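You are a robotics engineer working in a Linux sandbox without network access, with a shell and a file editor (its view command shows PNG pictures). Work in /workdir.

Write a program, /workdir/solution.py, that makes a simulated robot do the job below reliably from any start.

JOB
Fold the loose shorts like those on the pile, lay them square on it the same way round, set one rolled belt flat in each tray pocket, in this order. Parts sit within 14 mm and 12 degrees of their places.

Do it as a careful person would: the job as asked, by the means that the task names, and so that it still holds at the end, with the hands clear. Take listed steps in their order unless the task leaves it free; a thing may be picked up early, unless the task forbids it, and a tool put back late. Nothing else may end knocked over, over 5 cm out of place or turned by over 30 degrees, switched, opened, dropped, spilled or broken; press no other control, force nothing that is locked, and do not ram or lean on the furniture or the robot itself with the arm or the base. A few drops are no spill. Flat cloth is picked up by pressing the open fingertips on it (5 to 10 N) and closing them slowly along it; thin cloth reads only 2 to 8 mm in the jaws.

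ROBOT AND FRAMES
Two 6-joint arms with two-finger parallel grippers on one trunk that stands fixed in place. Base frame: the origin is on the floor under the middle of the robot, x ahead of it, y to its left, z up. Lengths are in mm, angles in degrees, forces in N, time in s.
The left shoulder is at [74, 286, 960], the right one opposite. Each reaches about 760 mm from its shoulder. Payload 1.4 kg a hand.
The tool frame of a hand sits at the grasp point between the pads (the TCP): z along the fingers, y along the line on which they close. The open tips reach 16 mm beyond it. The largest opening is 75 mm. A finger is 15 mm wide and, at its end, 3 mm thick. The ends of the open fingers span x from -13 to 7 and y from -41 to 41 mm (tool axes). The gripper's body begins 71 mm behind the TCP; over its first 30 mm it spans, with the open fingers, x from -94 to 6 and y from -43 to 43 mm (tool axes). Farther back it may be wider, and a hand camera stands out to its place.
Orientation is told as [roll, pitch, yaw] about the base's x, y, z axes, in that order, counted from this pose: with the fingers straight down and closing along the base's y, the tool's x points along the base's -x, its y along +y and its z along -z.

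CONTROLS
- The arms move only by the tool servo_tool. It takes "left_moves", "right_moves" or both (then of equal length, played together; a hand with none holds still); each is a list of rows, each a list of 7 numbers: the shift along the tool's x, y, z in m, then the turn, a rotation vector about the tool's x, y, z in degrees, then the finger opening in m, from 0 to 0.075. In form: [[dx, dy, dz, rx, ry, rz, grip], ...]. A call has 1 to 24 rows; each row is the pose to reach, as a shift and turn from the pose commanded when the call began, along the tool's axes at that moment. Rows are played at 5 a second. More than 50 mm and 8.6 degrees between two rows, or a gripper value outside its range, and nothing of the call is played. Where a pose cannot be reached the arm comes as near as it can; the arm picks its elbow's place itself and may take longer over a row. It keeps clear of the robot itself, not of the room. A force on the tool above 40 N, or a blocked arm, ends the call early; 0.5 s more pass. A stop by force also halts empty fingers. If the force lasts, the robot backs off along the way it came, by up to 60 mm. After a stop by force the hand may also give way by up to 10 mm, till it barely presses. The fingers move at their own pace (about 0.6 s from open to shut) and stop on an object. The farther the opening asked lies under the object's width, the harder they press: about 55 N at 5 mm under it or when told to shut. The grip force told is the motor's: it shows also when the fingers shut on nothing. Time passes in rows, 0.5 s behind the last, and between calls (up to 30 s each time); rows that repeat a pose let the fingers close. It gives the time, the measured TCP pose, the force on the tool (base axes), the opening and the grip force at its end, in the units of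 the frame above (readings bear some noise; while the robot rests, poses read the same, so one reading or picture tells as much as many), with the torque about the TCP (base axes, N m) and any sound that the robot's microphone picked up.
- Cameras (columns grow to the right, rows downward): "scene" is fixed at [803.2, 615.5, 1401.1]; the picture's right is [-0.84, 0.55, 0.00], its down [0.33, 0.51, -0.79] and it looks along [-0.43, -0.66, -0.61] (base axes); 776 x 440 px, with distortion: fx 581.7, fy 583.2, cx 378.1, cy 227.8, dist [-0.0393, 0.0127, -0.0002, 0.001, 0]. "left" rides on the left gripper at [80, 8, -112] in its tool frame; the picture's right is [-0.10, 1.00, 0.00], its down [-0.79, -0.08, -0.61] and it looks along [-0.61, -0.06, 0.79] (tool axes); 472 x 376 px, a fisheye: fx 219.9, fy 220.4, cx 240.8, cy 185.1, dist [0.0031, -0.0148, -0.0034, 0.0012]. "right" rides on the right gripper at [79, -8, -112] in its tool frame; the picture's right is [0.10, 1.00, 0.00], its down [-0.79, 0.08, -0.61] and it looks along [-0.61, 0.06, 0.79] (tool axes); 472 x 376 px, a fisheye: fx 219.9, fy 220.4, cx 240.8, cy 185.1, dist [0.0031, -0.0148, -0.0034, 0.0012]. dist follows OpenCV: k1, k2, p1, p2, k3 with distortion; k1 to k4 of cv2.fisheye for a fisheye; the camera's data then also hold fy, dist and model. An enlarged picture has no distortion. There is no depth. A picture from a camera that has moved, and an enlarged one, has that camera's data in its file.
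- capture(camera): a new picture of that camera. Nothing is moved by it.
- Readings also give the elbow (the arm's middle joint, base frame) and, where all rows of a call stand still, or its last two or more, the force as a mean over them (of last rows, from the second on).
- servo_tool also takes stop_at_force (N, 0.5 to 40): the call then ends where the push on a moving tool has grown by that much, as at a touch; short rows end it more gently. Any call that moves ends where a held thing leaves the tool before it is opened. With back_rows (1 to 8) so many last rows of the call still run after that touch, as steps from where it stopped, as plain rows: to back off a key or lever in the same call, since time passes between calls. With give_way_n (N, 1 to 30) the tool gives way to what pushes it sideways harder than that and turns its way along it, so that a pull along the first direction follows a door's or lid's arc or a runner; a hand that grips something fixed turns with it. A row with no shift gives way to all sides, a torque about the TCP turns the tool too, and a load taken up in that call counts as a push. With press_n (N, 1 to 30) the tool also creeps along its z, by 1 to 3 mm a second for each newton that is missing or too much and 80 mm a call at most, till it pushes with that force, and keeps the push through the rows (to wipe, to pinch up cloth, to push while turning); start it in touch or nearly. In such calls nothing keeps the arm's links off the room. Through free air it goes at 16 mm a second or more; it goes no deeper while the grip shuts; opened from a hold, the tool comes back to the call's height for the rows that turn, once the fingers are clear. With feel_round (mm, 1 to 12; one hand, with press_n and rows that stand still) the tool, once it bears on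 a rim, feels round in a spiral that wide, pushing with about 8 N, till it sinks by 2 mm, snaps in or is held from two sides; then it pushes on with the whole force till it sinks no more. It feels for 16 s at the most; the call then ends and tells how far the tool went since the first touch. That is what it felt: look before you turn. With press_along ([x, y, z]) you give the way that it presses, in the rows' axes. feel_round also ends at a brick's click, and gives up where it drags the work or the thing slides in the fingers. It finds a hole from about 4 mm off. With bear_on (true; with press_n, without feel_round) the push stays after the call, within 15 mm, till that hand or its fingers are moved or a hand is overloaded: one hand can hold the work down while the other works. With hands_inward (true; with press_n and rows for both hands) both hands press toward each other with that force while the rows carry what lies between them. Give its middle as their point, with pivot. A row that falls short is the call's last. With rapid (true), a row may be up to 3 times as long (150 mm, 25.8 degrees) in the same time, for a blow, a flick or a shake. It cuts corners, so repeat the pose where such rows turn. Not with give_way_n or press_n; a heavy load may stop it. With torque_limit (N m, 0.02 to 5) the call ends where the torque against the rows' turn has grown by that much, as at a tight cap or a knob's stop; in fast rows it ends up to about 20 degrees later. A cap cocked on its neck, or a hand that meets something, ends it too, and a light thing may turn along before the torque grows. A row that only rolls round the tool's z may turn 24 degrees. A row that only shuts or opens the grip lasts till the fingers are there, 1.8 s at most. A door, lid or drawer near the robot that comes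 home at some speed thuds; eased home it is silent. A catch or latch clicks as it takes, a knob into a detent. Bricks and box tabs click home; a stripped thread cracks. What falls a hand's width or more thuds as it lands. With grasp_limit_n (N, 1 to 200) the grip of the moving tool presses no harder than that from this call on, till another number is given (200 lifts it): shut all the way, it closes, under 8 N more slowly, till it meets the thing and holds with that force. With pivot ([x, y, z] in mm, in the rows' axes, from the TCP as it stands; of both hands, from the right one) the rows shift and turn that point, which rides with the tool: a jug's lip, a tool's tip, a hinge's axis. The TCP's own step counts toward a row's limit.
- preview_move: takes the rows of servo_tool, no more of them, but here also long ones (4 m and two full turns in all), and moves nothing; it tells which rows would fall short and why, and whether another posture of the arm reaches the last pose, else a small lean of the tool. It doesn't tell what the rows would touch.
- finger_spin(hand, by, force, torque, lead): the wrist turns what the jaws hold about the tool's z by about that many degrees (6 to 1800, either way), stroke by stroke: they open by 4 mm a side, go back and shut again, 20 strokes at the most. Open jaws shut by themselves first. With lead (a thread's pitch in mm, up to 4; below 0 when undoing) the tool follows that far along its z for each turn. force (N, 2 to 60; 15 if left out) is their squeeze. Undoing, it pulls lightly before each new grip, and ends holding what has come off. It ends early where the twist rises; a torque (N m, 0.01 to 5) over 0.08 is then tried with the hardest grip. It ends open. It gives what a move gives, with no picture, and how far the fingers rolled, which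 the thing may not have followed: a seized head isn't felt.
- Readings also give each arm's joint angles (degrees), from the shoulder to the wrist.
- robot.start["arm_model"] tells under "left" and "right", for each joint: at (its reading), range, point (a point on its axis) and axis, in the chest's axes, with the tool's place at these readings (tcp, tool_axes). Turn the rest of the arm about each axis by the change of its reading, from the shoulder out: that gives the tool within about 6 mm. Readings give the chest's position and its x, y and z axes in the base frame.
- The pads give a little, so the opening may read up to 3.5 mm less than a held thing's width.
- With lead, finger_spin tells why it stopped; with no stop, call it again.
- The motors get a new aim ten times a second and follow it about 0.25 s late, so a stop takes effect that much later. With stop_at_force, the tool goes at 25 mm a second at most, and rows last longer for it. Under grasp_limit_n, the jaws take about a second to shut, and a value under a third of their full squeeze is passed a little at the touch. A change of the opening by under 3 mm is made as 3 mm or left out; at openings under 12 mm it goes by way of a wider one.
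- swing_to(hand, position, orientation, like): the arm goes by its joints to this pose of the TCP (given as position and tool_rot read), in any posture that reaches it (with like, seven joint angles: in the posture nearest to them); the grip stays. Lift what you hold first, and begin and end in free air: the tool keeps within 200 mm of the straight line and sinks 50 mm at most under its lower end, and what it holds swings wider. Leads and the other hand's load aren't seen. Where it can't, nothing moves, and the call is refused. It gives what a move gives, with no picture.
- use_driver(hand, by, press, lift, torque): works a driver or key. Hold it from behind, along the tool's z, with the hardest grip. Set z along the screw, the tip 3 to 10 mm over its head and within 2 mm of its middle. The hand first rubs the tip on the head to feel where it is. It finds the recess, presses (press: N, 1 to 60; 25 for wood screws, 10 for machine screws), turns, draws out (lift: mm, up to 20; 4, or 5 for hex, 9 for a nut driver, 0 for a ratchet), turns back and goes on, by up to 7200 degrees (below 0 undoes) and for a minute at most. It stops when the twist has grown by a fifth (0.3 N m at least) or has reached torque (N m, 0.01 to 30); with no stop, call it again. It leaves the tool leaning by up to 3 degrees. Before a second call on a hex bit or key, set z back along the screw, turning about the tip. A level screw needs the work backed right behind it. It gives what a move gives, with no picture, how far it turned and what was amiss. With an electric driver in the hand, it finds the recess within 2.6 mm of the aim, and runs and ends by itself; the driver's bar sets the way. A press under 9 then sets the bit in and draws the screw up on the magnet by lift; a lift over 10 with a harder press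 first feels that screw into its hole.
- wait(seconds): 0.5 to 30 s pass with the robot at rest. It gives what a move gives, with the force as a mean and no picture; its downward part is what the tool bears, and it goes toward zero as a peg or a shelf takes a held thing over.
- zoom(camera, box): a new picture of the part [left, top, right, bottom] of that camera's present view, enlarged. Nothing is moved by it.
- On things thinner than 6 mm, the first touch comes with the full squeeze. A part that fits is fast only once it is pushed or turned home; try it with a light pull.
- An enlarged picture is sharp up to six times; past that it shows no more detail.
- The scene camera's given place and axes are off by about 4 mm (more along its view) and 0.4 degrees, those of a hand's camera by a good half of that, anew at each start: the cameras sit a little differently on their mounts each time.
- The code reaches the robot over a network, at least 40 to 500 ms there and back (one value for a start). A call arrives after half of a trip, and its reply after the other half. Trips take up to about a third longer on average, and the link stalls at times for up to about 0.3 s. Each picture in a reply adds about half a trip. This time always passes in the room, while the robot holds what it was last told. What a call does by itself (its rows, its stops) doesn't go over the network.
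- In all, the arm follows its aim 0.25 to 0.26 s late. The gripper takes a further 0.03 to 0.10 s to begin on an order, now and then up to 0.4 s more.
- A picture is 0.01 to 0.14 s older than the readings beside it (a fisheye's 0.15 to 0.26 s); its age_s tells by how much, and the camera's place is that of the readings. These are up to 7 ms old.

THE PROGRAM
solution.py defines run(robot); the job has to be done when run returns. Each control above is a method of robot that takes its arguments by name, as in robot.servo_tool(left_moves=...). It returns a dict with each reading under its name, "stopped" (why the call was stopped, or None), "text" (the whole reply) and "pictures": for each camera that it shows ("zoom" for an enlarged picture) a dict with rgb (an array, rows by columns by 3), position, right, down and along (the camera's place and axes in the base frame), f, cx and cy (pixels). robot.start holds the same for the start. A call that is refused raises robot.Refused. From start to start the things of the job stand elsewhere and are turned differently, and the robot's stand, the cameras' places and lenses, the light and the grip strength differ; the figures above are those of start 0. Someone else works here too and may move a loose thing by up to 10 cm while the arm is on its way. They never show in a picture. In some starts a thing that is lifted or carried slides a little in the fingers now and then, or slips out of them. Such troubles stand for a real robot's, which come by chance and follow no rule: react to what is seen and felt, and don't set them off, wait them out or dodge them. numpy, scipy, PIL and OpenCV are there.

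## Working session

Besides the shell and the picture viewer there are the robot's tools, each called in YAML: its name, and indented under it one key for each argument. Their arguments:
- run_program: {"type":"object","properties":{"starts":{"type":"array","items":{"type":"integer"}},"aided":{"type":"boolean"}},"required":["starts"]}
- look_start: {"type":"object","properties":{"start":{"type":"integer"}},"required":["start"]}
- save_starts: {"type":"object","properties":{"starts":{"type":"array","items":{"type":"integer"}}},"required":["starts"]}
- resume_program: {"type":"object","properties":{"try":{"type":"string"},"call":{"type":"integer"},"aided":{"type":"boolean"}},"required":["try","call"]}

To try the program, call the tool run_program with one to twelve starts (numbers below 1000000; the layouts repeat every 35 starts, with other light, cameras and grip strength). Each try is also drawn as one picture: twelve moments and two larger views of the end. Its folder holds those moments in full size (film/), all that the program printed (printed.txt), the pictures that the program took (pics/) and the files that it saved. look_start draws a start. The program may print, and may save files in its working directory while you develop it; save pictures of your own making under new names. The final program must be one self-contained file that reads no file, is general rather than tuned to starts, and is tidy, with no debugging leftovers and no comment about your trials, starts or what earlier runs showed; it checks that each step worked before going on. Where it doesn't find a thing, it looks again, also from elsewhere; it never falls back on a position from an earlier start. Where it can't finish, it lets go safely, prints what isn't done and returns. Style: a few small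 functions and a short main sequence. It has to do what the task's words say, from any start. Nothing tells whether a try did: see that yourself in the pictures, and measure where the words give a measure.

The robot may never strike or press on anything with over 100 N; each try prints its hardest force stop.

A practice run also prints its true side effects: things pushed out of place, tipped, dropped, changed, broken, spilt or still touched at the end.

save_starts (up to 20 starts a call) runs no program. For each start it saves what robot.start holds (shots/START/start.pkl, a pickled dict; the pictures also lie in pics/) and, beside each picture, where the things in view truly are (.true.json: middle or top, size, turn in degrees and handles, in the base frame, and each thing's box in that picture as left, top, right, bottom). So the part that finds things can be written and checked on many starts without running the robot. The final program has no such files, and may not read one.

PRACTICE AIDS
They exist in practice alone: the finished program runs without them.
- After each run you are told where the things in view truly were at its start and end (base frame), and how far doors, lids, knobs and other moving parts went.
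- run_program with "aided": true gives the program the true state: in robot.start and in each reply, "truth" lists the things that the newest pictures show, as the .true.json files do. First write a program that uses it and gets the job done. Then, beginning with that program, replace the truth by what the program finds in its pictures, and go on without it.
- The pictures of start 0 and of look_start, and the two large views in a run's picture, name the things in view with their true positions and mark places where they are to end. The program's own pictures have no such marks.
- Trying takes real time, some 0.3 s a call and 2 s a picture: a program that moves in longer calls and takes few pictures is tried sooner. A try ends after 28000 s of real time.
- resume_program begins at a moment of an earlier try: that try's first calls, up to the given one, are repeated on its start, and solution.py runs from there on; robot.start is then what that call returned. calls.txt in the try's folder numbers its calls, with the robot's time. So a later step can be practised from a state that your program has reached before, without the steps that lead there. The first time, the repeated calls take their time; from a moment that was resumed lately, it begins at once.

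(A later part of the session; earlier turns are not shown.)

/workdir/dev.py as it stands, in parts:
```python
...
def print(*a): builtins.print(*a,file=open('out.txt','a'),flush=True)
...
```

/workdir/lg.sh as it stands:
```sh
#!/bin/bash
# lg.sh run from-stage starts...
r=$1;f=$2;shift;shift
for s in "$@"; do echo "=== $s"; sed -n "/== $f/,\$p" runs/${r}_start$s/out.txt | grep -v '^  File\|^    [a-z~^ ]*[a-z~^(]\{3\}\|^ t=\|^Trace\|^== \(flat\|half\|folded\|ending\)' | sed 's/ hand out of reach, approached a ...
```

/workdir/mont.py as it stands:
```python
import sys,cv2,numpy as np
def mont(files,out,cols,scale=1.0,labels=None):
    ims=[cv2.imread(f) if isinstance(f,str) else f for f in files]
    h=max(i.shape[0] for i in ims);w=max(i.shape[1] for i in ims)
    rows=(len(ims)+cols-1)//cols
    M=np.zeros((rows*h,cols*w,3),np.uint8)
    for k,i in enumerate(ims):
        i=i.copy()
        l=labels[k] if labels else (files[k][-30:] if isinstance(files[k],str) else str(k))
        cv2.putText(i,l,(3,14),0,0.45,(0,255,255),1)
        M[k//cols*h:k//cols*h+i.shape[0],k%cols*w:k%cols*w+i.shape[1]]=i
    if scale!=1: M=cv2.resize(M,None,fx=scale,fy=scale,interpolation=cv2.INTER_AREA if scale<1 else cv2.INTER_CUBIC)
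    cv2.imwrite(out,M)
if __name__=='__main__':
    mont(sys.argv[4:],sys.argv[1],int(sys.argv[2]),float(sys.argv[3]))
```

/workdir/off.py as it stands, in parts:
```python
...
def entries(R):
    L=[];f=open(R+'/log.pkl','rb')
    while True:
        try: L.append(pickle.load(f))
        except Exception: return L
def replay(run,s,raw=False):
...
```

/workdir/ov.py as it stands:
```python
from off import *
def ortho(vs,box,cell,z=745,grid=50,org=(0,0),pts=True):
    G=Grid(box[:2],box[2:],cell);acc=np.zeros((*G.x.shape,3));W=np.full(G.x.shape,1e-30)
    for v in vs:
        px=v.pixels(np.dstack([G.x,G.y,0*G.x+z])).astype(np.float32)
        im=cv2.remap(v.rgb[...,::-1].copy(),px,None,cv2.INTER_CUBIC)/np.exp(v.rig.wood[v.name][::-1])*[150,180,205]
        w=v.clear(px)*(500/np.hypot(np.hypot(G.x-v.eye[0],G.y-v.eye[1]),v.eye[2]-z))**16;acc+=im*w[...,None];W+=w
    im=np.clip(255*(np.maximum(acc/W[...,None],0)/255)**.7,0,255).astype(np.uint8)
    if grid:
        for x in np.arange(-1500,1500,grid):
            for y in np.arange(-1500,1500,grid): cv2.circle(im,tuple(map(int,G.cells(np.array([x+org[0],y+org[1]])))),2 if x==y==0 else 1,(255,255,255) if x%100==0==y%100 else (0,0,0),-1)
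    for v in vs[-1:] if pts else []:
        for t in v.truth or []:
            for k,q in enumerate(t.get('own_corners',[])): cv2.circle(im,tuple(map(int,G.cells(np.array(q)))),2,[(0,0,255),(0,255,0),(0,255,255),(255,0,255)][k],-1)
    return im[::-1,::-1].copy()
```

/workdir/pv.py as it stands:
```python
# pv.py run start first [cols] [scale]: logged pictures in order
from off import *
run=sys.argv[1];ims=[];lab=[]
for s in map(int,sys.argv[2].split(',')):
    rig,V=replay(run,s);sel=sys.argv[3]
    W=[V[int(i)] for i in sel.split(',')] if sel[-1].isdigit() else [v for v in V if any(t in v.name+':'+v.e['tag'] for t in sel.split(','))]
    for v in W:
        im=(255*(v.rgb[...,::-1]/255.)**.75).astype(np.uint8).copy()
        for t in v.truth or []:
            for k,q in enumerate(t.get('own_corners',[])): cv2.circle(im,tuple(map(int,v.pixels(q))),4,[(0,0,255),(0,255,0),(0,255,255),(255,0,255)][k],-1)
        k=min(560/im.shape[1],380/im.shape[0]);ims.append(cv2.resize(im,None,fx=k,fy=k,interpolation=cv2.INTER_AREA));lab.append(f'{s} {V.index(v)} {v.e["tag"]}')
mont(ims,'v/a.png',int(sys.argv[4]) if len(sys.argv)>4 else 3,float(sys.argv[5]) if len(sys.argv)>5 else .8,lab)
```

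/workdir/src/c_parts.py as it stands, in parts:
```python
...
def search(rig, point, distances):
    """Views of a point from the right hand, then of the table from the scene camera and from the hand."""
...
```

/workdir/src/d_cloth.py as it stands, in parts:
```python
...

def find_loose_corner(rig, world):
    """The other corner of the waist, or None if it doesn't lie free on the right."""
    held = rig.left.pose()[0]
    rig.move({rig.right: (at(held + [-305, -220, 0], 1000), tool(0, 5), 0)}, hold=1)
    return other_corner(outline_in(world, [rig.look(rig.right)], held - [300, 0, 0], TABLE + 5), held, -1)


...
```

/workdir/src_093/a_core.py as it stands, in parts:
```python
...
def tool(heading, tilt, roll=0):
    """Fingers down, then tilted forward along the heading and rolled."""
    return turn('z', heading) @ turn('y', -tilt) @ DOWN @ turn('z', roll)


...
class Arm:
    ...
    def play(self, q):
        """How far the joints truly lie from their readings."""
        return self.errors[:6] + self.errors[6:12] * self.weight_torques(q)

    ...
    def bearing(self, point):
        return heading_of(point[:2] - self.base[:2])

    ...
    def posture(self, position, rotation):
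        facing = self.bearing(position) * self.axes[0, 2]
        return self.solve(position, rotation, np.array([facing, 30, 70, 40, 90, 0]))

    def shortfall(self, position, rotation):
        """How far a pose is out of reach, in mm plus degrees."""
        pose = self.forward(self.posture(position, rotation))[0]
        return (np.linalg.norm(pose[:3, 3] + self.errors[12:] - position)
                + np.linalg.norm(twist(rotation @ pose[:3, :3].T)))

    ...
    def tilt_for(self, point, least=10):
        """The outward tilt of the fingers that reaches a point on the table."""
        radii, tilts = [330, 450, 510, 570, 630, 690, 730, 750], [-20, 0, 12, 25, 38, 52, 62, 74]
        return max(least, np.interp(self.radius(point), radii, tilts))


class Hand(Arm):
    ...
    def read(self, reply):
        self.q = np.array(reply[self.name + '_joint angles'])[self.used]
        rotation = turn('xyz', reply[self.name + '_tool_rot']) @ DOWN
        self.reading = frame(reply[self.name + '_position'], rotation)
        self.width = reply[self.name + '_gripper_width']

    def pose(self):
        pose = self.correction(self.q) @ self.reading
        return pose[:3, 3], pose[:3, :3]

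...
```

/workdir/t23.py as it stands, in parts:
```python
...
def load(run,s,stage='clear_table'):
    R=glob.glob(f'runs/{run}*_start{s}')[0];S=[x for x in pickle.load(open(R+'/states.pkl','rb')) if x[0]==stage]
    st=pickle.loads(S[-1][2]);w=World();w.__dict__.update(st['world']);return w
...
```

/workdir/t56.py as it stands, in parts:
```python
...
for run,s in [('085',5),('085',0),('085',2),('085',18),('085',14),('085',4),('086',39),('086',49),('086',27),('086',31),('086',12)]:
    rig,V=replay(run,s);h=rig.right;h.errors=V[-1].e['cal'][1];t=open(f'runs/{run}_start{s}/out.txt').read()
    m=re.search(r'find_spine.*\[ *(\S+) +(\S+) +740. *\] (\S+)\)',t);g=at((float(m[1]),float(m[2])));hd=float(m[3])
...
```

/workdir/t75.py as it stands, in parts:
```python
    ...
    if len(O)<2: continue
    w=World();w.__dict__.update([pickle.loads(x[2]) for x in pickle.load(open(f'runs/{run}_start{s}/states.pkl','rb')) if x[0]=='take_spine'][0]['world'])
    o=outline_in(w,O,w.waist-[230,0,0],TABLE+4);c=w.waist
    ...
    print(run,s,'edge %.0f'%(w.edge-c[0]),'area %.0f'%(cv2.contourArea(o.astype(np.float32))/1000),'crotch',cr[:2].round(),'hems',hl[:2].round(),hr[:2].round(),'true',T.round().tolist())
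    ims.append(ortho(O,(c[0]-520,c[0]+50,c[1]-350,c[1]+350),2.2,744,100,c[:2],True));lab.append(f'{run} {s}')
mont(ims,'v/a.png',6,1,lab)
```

View /workdir/v/a.png

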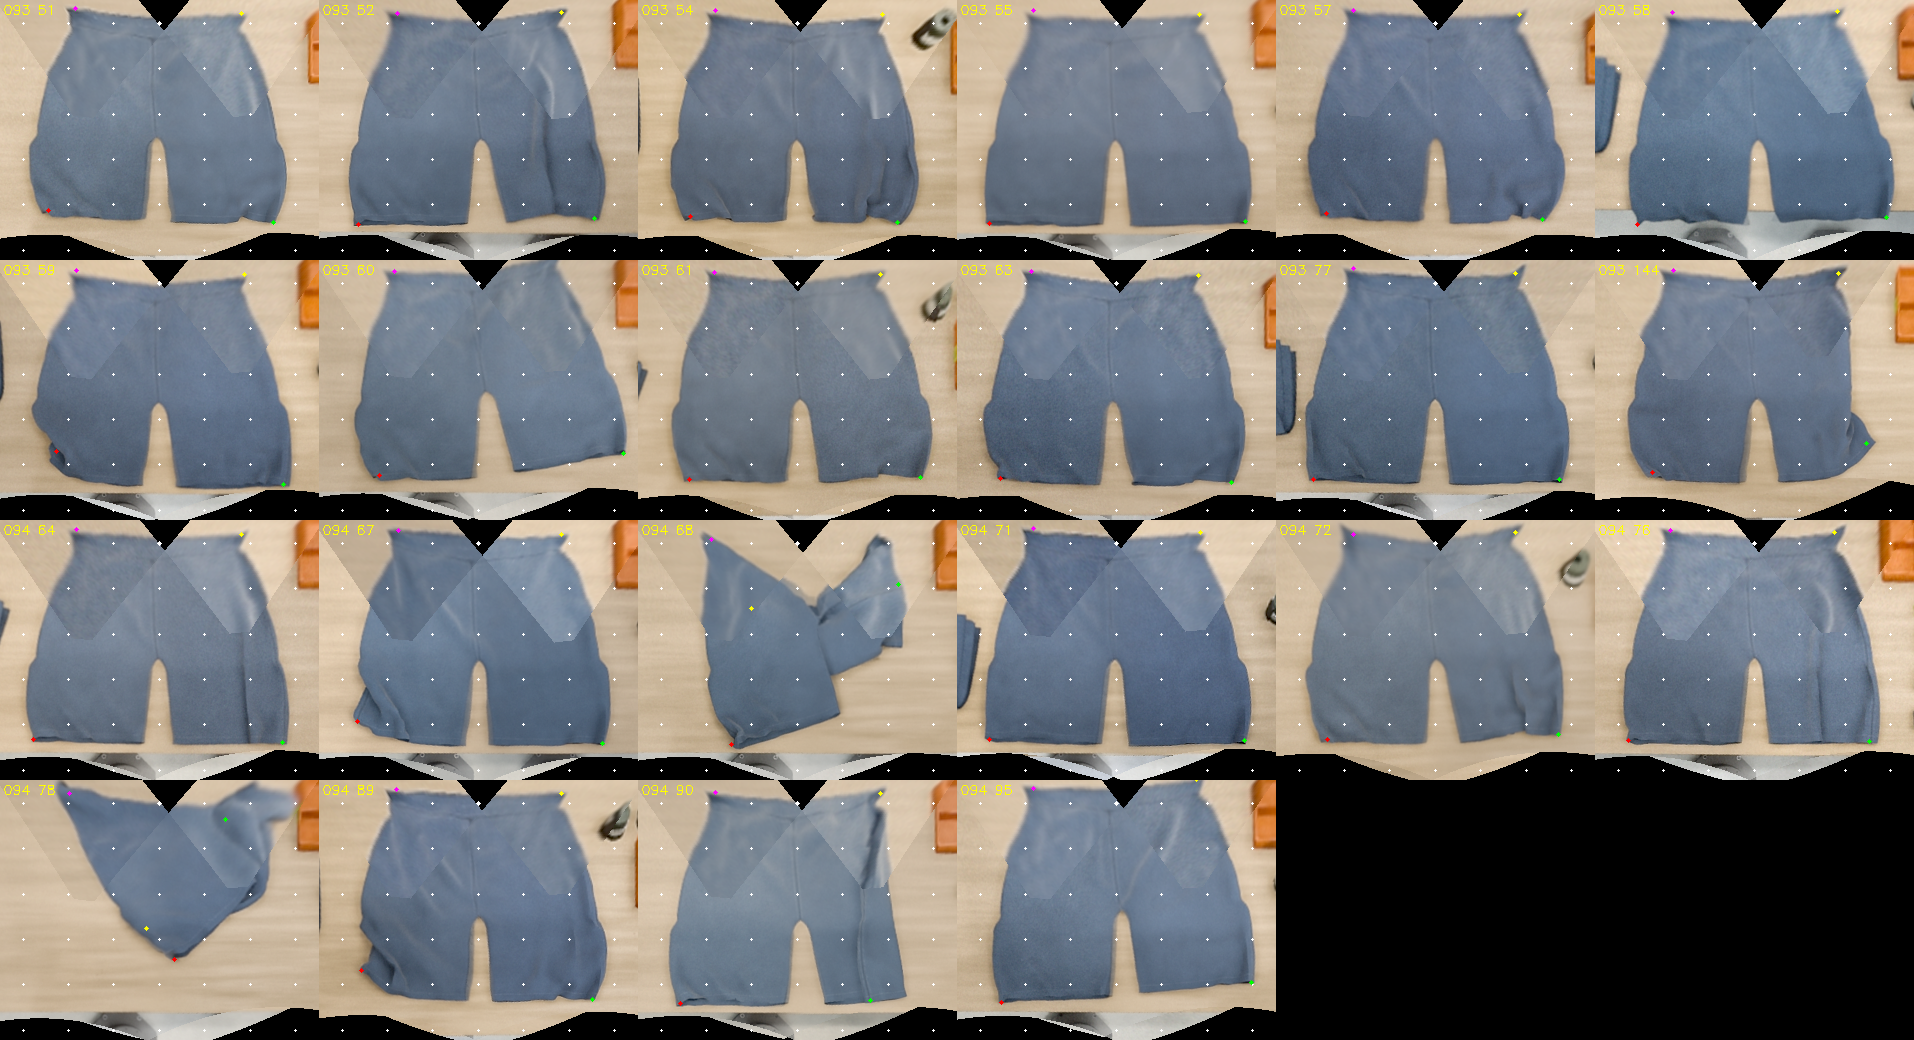

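```bash
cd /workdir; cat > t76.py <<'E'
from ov import *
import re
ims=[];lab=[]
for run,ss in [a.split(':') for a in sys.argv[1:]]:
  for s in map(int,ss.split(',')):
    rig,V=replay(run,s);O=[v for v in V if 'find_loose' in v.e['tag']][:1]
    txt=open(f'runs/{run}_start{s}/out.txt').read();m=re.search(r'pinch \( right \[(.*?)\].*\n(.*)',txt);p=np.array(m.group(1).split(),float)
    T=np.array([t for v in O for t in v.truth if 'own_corners' in t][0]['own_corners'])
    print(run,s,'pinch-corner',(p[:2]-T[2,:2]).round(),'corner',T[2],m.group(2),'left',O[0].e['pose']['left'][0]-T[3], 'err',rig.right.errors.round(1))
    im=ortho(O,(p[0]-70,p[0]+70,p[1]-70,p[1]+70),.5,745,20,p[:2],True);ims.append(im);lab.append(f'{run} {s}')
mont(ims,'v/a.png',6,1,lab)
E
python3 t76.py 093:51,52,54,55,57,58,59,60,61,63,77,144 094:64,67,71,72,90,95; ./lg.sh 094 take_corner 95 | head -14; cat runs/093_start60/calls.txt | awk '$2>262 && $2<300' | cut -c1-150
```

```text
093 51 pinch-corner [ 2. 17.] corner [387.  19. 758.]       w 2.5 3.8 left [-22.53  13.53  -0.2 ] err [ 0.6  0.3  0.   2.5  1.3 -0.7  0.   0.  -0.   0.1  0.  -0.  10.2  1.   0.2]
093 52 pinch-corner [ 3. 17.] corner [387.  37. 753.]       w 3.4 4.1 left [-21.29   3.71  19.05] err [ 0.8 -0.1  0.1  1.1  2.1 -2.4  0.   0.   0.   0.2  0.   0.1  3.9  2.3  0.3]
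093 54 pinch-corner [ 5. 16.] corner [381.  40. 748.]       w 2.3 2.5 left [-19.96  13.35   4.19] err [ 0.2 -0.1  0.5 -0.6 -0.2 -0.7  0.   0.   0.   0.1 -0.   0.1 -0.7 -1.5  2.9]
093 55 pinch-corner [-3. 15.] corner [384.   6. 763.]       w 3.0 3.8 left [-20.19  13.87   0.63] err [  0.    0.1  -0.2  -2.6  -0.1   4.2   0.    0.   -0.    0.1   0.    0.2 -12.2  -3.6   2.5]
093 57 pinch-corner [ 3. 14.] corner [384.  26. 762.]       w 2.8 3.6 left [-19.18  14.11   4.21] err [ 0.5  0.1 -0.2  3.7  1.5  0.1  0.   0.   0.   0.1 -0.2  0.  14.6  0.5 -2.2]
093 58 pinch-corner [ 3. 15.] corner [386.  25. 756.]       w 2.2 3.3 left [-22.07  12.93   3.42] err [ 0.5 -0.   0.  -1.7  2.3 -0.1  0.   0.1 -0.   0.1 -0.1  0.1 -8.   3.7  3.9]
093 59 pinch-corner [ 5. 14.] corner [391.  36. 747.]       w 2.4 2.5 left [-18.94  13.7    2.32] err [-0.2  0.4 -0.1 -0.7 -1.3  3.2  0.   0.  -0.   0.1 -0.   0.  -4.3 -4.8  2.7]
093 60 pinch-corner [ 5. 18.] corner [386.  13. 753.]       w 3.2 4.3 left [-19.52  17.77  13.81] err [  0.1  -0.   -0.6  -4.1   0.1   1.2   0.    0.1  -0.    0.   -0.1   0.1 -19.7  -2.2   0.8]
093 61 pinch-corner [ 5. 15.] corner [398.  29. 750.]       w 3.6 3.8 left [-18.86  13.85   1.68] err [ 0.1  0.  -0.1  5.9  0.2 -1.   0.   0.  -0.   0.1 -0.   0.1 23.3  0.4 -2.8]
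093 63 pinch-corner [ 2. 16.] corner [387.  22. 751.]       w 2.3 4.6 left [-20.38  14.62   6.31] err [ 0.2  0.   0.2  3.8  0.6  2.8  0.   0.   0.   0.1 -0.1  0.2 16.5 -3.2 -1.4]
093 77 pinch-corner [-1. 13.] corner [392.   8. 764.]       w 2.3 2.7 left [-19.21  13.42  -5.89] err [ 0.6 -0.  -0.  -1.1  0.9 -0.4  0.   0.  -0.   0.1 -0.   0.2 -4.8 -1.4  3.1]
093 144 pinch-corner [ 5. 17.] corner [386.  23. 751.]       w 3.2 4.1 left [-21.21  18.15  11.66] err [-0.   0.1  0.8  8.6 -2.3 -2.   0.   0.   0.   0.1 -0.   0.1 38.5 -6.8 -6.7]
094 64 pinch-corner [-1. 14.] corner [388.  15. 764.]       w 2.4 3.8 left [-19.62  13.67  -4.2 ] err [-0.   0.1 -0.2 -1.2 -0.2 -1.8  0.   0.  -0.   0.1  0.2 -0.1 -6.2  0.5  1.6]
094 67 pinch-corner [-0. 15.] corner [380.  35. 765.]       w 2.3 4.0 left [-14.08  13.69  -5.75] err [ 0.   0.   0.   3.9 -0.5 -0.1  0.   0.  -0.   0.1 -0.1  0.2 15.7 -2.3 -1.6]
094 71 pinch-corner [-2. 17.] corner [387.  17. 762.]       w 2.4 4.1 left [-21.96  16.1    4.33] err [ 0.7  0.2  0.8 -2.2  1.   3.2  0.   0.  -0.   0.1 -0.2  0.2 -6.6 -4.   8.4]
094 72 pinch-corner [ 4. 16.] corner [391.  14. 758.]       w 2.5 4.3 left [-22.69  11.8    2.44] err [-0.2 -0.1  0.1 -0.6 -1.4 -2.3  0.   0.   0.   0.1 -0.  -0.  -1.4 -1.7  0.9]
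094 90 pinch-corner [ 5. 15.] corner [395.  41. 754.]       w 3.4 4.1 left [-20.96  14.42   3.55] err [  0.    0.   -0.1  -2.8   0.    3.9   0.    0.   -0.    0.1   0.    0.1 -11.4  -3.5   2.9]
094 95 pinch-corner [-3. 18.] corner [388.   1. 761.]       w 2.4 4.2 left [-15.24  15.18  -1.74] err [  0.1   0.2  -0.8  -4.    0.2   1.5   0.    0.   -0.    0.1   0.1   0.  -20.8  -1.8   0.8]
=== 95
== take_corner t 333.7 real 280
365 pinch ( left [620.9 369.6] R 36) -> True w 2.4 29.6
== draw_out t 366.5 real 386
== catch_corner t 378.7 real 449
383 other_corner (.. [696.9 168.2 777.3] -1) -> [382.   6.]
397 pinch ( right [384.7  18.6] R 36) -> True w 2.4 4.2
== lay_out t 397.4 real 543
   !! 412.5  stopped in row 2 (right hand): the arm was blocked []
== take_spine t 415.7 real 622
436 find_spine ( ) -> ([716.3 105.8] [344. 103.] 1.8)
459 pinch ( right [344. 103.] R 75) -> True w 0.0 2.6
474 pinch ( right [344.2  96. ] R 72) -> True w 0.0 3.7
499 pinch ( left [716.3 105.8] R 65) -> True w 7.5 3.5
217 263.5 s servo_tool
218 264.9 s servo_tool
219 265.8 s servo_tool
220 266.8 s servo_tool
221 267.8 s servo_tool
222 269.1 s servo_tool
223 271.1 s servo_tool
224 278.5 s servo_tool
225 280.0 s servo_tool
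226 285.5 s servo_tool
227 287.0 s servo_tool
228 292.4 s servo_tool
229 293.4 s servo_tool
230 295.0 s servo_tool
231 296.4 s servo_tool
232 299.8 s servo_tool
```

View /workdir/v/a.png

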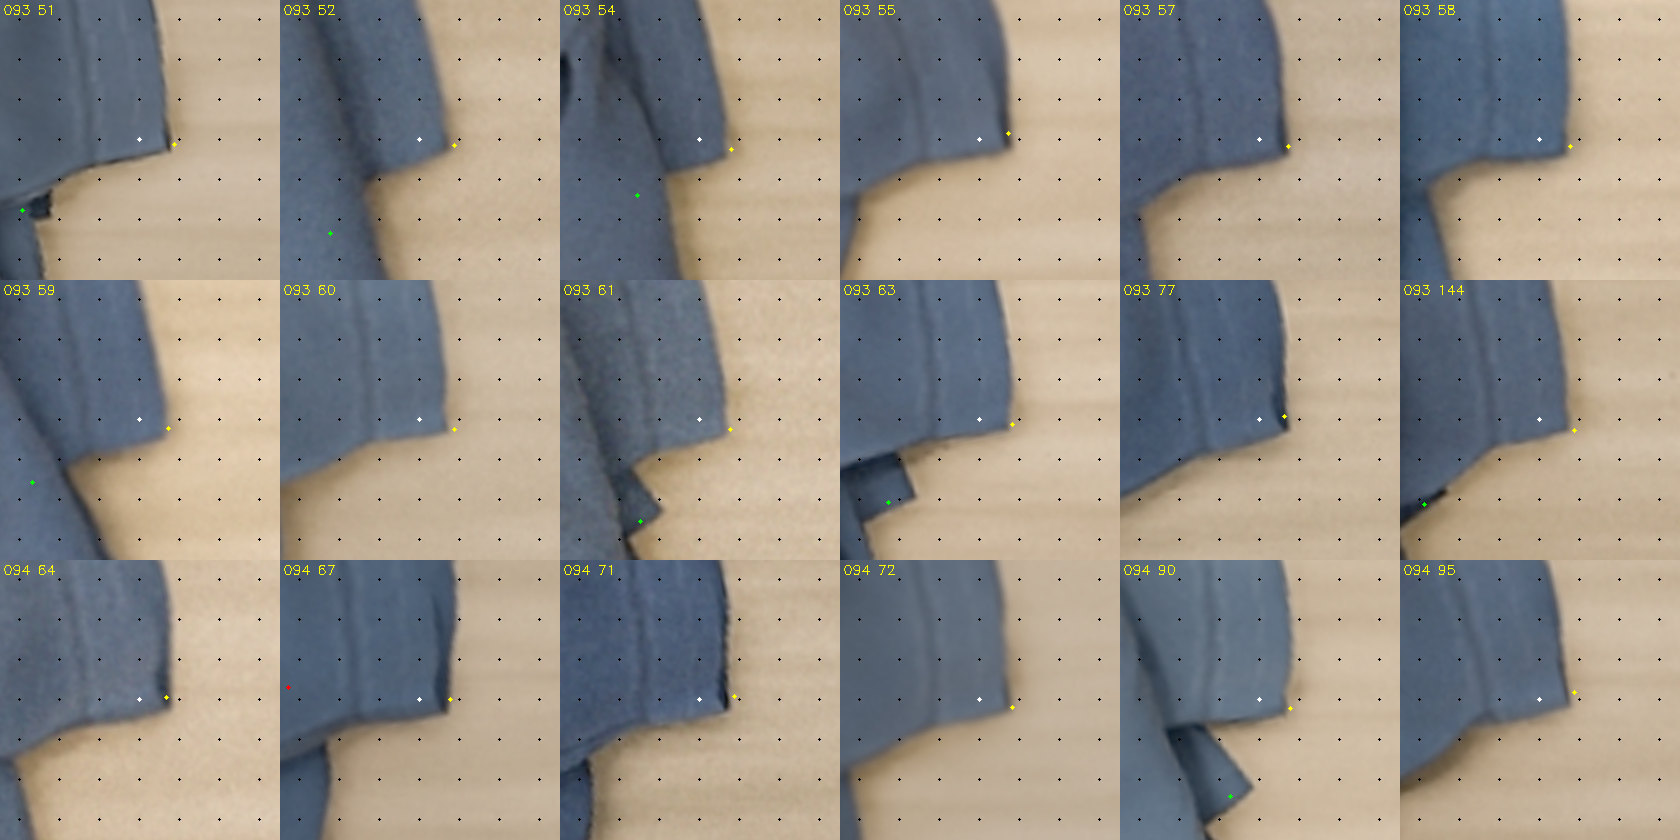

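```bash
cd /workdir; cat > t77.py <<'E'
from ov import *
for run,ss in [a.split(':') for a in sys.argv[1:]]:
  for s in map(int,ss.split(',')):
    rig,V=replay(run,s)
    st=[pickle.loads(x[2]) for x in pickle.load(open(f'runs/{run}_start{s}/states.pkl','rb')) if x[0]=='take_spine'][0]
    for h,d in zip(rig.hands,st['hands']): h.__dict__=d
    w=st['world']['waist'];h=rig.right
    point=np.array([w[0],w[1]-182,762]);heading=np.clip(h.bearing(point),-45,55);R=tool(heading,max(35,h.tilt_for(point)-3),max(-90,heading-90))
    q=h.posture(point,R);q2=h.posture(point+[5,4,90],R)
    print(run,s,w[:2],'pose-w',(h.pose()[0]-w).round(),'goal-w',(h.goal[0]-w).round(),'q',h.q.round(),'low q',q.round(),(q-h.play(q)).round()[2:4],'short %.1f %.1f'%(h.shortfall(point,R),h.shortfall(point+[5,4,90],R)),q2.round())
print(h.limits)
E
python3 t77.py 093:51,52,54,55,57,58,59,60,61,63,77,144 094:64,67,71,72,90,95; grep -n "" runs/094_start95/calls.txt | awk '$2>395 && $2<420'
```

```text
093 51 [699. 120.] pose-w [   5. -178.  106.] goal-w [   5. -178.  112.] q [ 24.  68.  44.  18.  92. -66.] low q [ 25.  74.  51.   7.  93. -67.] [51.  5.] short 0.0 0.0 [ 25.  68.  44.  22.  93. -66.]
093 52 [699. 120.] pose-w [   3. -177.  108.] goal-w [   5. -178.  112.] q [ 24.  70.  39.  22.  91. -64.] low q [ 25.  76.  48.   9.  93. -67.] [47.  8.] short 0.0 0.0 [ 25.  70.  39.  24.  93. -67.]
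093 54 [699. 120.] pose-w [   5. -179.  103.] goal-w [   5. -178.  112.] q [ 24.  74.  32.  27.  93. -66.] low q [ 25.  79.  43.  11.  93. -67.] [42. 12.] short 0.0 0.0 [ 25.  74.  33.  27.  93. -67.]
093 55 [699. 120.] pose-w [   7. -177.  111.] goal-w [   5. -178.  112.] q [ 24.  78.  23.  31.  92. -71.] low q [ 24.  85.  30.  18.  93. -67.] [30. 21.] short 0.0 2.4 [ 24.  77.  27.  27.  93. -67.]
093 57 [699. 120.] pose-w [   2. -181.  105.] goal-w [   5. -178.  112.] q [ 24.  65.  49.  15.  92. -66.] low q [ 25.  73.  54.   6.  93. -66.] [54.  2.] short 0.0 0.0 [ 25.  66.  46.  21.  94. -66.]
093 58 [697.8 104. ] pose-w [   5. -181.   89.] goal-w [   5. -178.  112.] q [ 22.  81.  19.  37.  90. -68.] low q [ 23.  79.  41.  14.  93. -68.] [41. 16.] short 0.0 0.0 [ 23.  75.  29.  31.  93. -68.]
093 59 [699. 120.] pose-w [   1. -177.   96.] goal-w [   5. -178.  112.] q [ 25.  77.  27.  30.  94. -70.] low q [ 25.  81.  38.  14.  93. -67.] [39. 14.] short 0.0 0.3 [ 25.  77.  27.  29.  93. -67.]
093 60 [699. 120.] pose-w [   5. -176.  114.] goal-w [   5. -178.  112.] q [ 24.  77.  27.  29.  92. -69.] low q [ 24.  87.  26.  18.  92. -67.] [27. 22.] short 1.5 4.3 [ 24.  78.  26.  25.  92. -68.]
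093 61 [699. 120.] pose-w [   3. -175.  107.] goal-w [   5. -178.  112.] q [ 26.  63.  53.  11.  93. -65.] low q [ 26.  70.  59.   4.  94. -66.] [59. -2.] short 0.0 0.0 [ 26.  63.  52.  18.  94. -66.]
093 63 [699. 120.] pose-w [   3. -178.  106.] goal-w [   5. -178.  112.] q [ 26.  66.  47.  16.  93. -69.] low q [ 26.  73.  54.   6.  94. -66.] [54.  2.] short 0.0 0.0 [ 26.  66.  47.  20.  94. -66.]
093 77 [699. 120.] pose-w [   2. -178.   97.] goal-w [   5. -178.  112.] q [ 24.  78.  26.  31.  92. -66.] low q [ 24.  81.  39.  13.  93. -67.] [39. 14.] short 0.0 0.1 [ 25.  76.  27.  30.  93. -67.]
093 144 [705. 200.] pose-w [   3. -175.  106.] goal-w [   5. -178.  112.] q [ 33.  67.  49.  -2.  98. -58.] low q [ 33.  75.  55.  -6.  95. -60.] [ 54. -14.] short 0.0 0.0 [ 33.  67.  50.   7.  95. -60.]
094 64 [699. 120.] pose-w [   1. -177.   88.] goal-w [   5. -178.  112.] q [ 25.  79.  24.  32.  93. -65.] low q [ 24.  81.  39.  14.  93. -67.] [39. 15.] short 0.0 0.2 [ 24.  76.  27.  30.  93. -67.]
094 67 [699. 120.] pose-w [   2. -180.   99.] goal-w [   5. -178.  112.] q [ 26.  66.  47.  17.  94. -66.] low q [ 25.  73.  54.   6.  94. -66.] [54.  2.] short 0.0 0.0 [ 26.  66.  46.  21.  94. -66.]
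094 71 [699. 120.] pose-w [   4. -178.  107.] goal-w [   5. -178.  112.] q [ 24.  77.  27.  30.  92. -70.] low q [ 25.  83.  36.  14.  93. -67.] [35. 16.] short 0.0 0.8 [ 25.  77.  28.  28.  93. -67.]
094 72 [699. 120.] pose-w [   3. -177.  103.] goal-w [   5. -178.  112.] q [ 25.  74.  33.  27.  94. -64.] low q [ 25.  79.  42.  12.  93. -67.] [42. 12.] short 0.0 0.0 [ 25.  74.  31.  28.  93. -67.]
094 90 [699. 120.] pose-w [   4. -179.  110.] goal-w [   5. -178.  112.] q [ 24.  76.  30.  28.  92. -71.] low q [ 24.  85.  31.  18.  93. -67.] [31. 20.] short 0.0 2.2 [ 24.  77.  27.  27.  93. -67.]
094 95 [699. 120.] pose-w [  -1. -171.  108.] goal-w [  -3. -171.  106.] q [ 24.  75.  32.  26.  91. -69.] low q [ 24.  87.  26.  18.  92. -68.] [27. 22.] short 1.7 4.5 [ 24.  78.  26.  25.  92. -68.]
[[-145.  170.]
 [ -85.  115.]
 [  27.  169.]
 [ -84.   84.]
 [  10.  170.]
 [-115.  115.]]
269:269 395.8 s servo_tool
270:270 397.4 s servo_tool
271:271 403.1 s servo_tool
272:272 404.7 s servo_tool
273:273 410.6 s servo_tool
274:274 412.5 s servo_tool
275:275 414.3 s servo_tool
276:276 415.7 s servo_tool
277:277 419.4 s servo_tool
```

```bash
cd /workdir; grep -H "Trouble:\|TROUBLE" runs/0[6-9]*/out.txt | grep -v "^runs/094" | sed 's/<run_path>.//; s/\/out.txt//; s/runs\///' | cut -c1-120 | tail -50; echo; grep -H "held thing left" runs/0[89]*/out.txt | wc -l; for f in runs/09[0-4]*/out.txt; do awk -v f=$f '/^== /{st=$2} /held thing left/{print st}' $f; done | sort | uniq -c
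```

```text
060_start0:Trouble: no tab
060_start14:Trouble: no corner
060_start18:Trouble: no corner
060_start2:Trouble: the tray was lost from sight
060_start30:Trouble: no corner
060_start5:Trouble: no corner
061_start14:Trouble: waist
061_start18:Trouble: scoop
061_start2:Trouble: scoop
061_start30:Trouble: hem
061_start5:Trouble: scoop
062_start14:Trouble: no corner
062_start30:Trouble: no corner
064_start14:Trouble: no corner
064_start18:Trouble: the folded length could not be taken up
064_start2:Trouble: the folded length could not be taken up
064_start30:Trouble: the left leg could not be laid over
064_start5:Trouble: the folded length could not be taken up
064_start9:Trouble: the waist could not be laid over
065_start5:Trouble: spine
066_start30:Trouble: spine
075_start14:Trouble: the inseams could not be pinched
075_start18:Trouble: the halved shorts could not be taken up
075_start2:Trouble: a belt could not be set aside
075_start5:Trouble: the inseams could not be pinched
075_start9:Trouble: the inseams could not be pinched
077_start13:Trouble: the folded shorts could not be taken up
077_start5:Trouble: the halved shorts could not be taken up
078_start0:TROUBLE the shorts do not lie square on the pile
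078_start4:Trouble: the tray could not be moved
078_start5:Trouble: the halved shorts could not be taken up
085_start14:TROUBLE the shorts do not lie square on the pile
085_start4:Trouble: the waist could not be pinched
085_start5:TROUBLE the shorts do not lie square on the pile
086_start39:Trouble: the inseams could not be pinched
088_start36:Trouble: the halved shorts could not be taken up
088_start38:Trouble: the halved shorts could not be taken up
088_start41:Trouble: the inseams could not be pinched
088_start74:Trouble: the tray could not be moved
092_start109:Trouble: the halved shorts could not be taken up
092_start42:Trouble: the shorts do not lie flat
093_start55:TROUBLE the shorts do not lie square on the pile
093_start60:Trouble: a belt was lost from sight

24
      2 catch_corner
      3 clear_table
      3 fill_tray
      5 retake_corner
      1 take_corner
      1 take_spine
      3 trays
```

```bash
cd /workdir; ./lg.sh 092 take_corner 42 | head -20; python3 pv.py 092 42 find_tab,find_loose,sight_shorts 4 .8; python3 - <<'E'
from off import *
import glob
for R in sorted(glob.glob('runs/08[5-9]*')+glob.glob('runs/09[0-4]*')):
    try: L=entries(R)
    except Exception: continue
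    tags=[e['tag'] for e in L];n=0
    for t in tags:
        if 'find_loose' in t: n+=1
        elif n and 'find_loose' not in t: break
    if n: print(R[5:].replace('_start',':'),n,end=' | ')
E
```

```text
=== 42
== take_corner t 197.1 real 182
233 pinch ( left [580.8 176.9] R 36) -> True w 3.5 30.4
== draw_out t 234.2 real 263
== catch_corner t 245.4 real 323
266 pinch ( right [410.2  74.2] R 36) -> True w 3.4 3.4
== lay_out t 266.0 real 469
== take_spine t 286.8 real 562
    r=f(*a,**k)
<run_path>.Trouble: the shorts do not lie flat

085:0 1 | 085:14 1 | 085:18 1 | 085:2 1 | 085:4 1 | 085:5 1 | 086:12 1 | 086:27 1 | 086:31 1 | 086:39 2 | 086:40 1 | 086:49 1 | 088:36 1 | 088:38 1 | 088:41 1 | 088:56 1 | 088:69 1 | 088:74 1 | 092:109 1 | 092:42 1 | 092:43 1 | 092:45 1 | 092:46 1 | 092:50 1 | 093:144 1 | 093:51 1 | 093:52 1 | 093:54 1 | 093:55 1 | 093:57 1 | 093:58 1 | 093:59 1 | 093:60 1 | 093:61 1 | 093:63 1 | 093:77 1 | 094:64 1 | 094:67 1 | 094:68 1 | 094:70 1 | 094:71 1 | 094:72 1 | 094:73 1 | 094:76 1 | 094:78 1 | 094:89 1 | 094:90 1 | 094:95 1 | 
```

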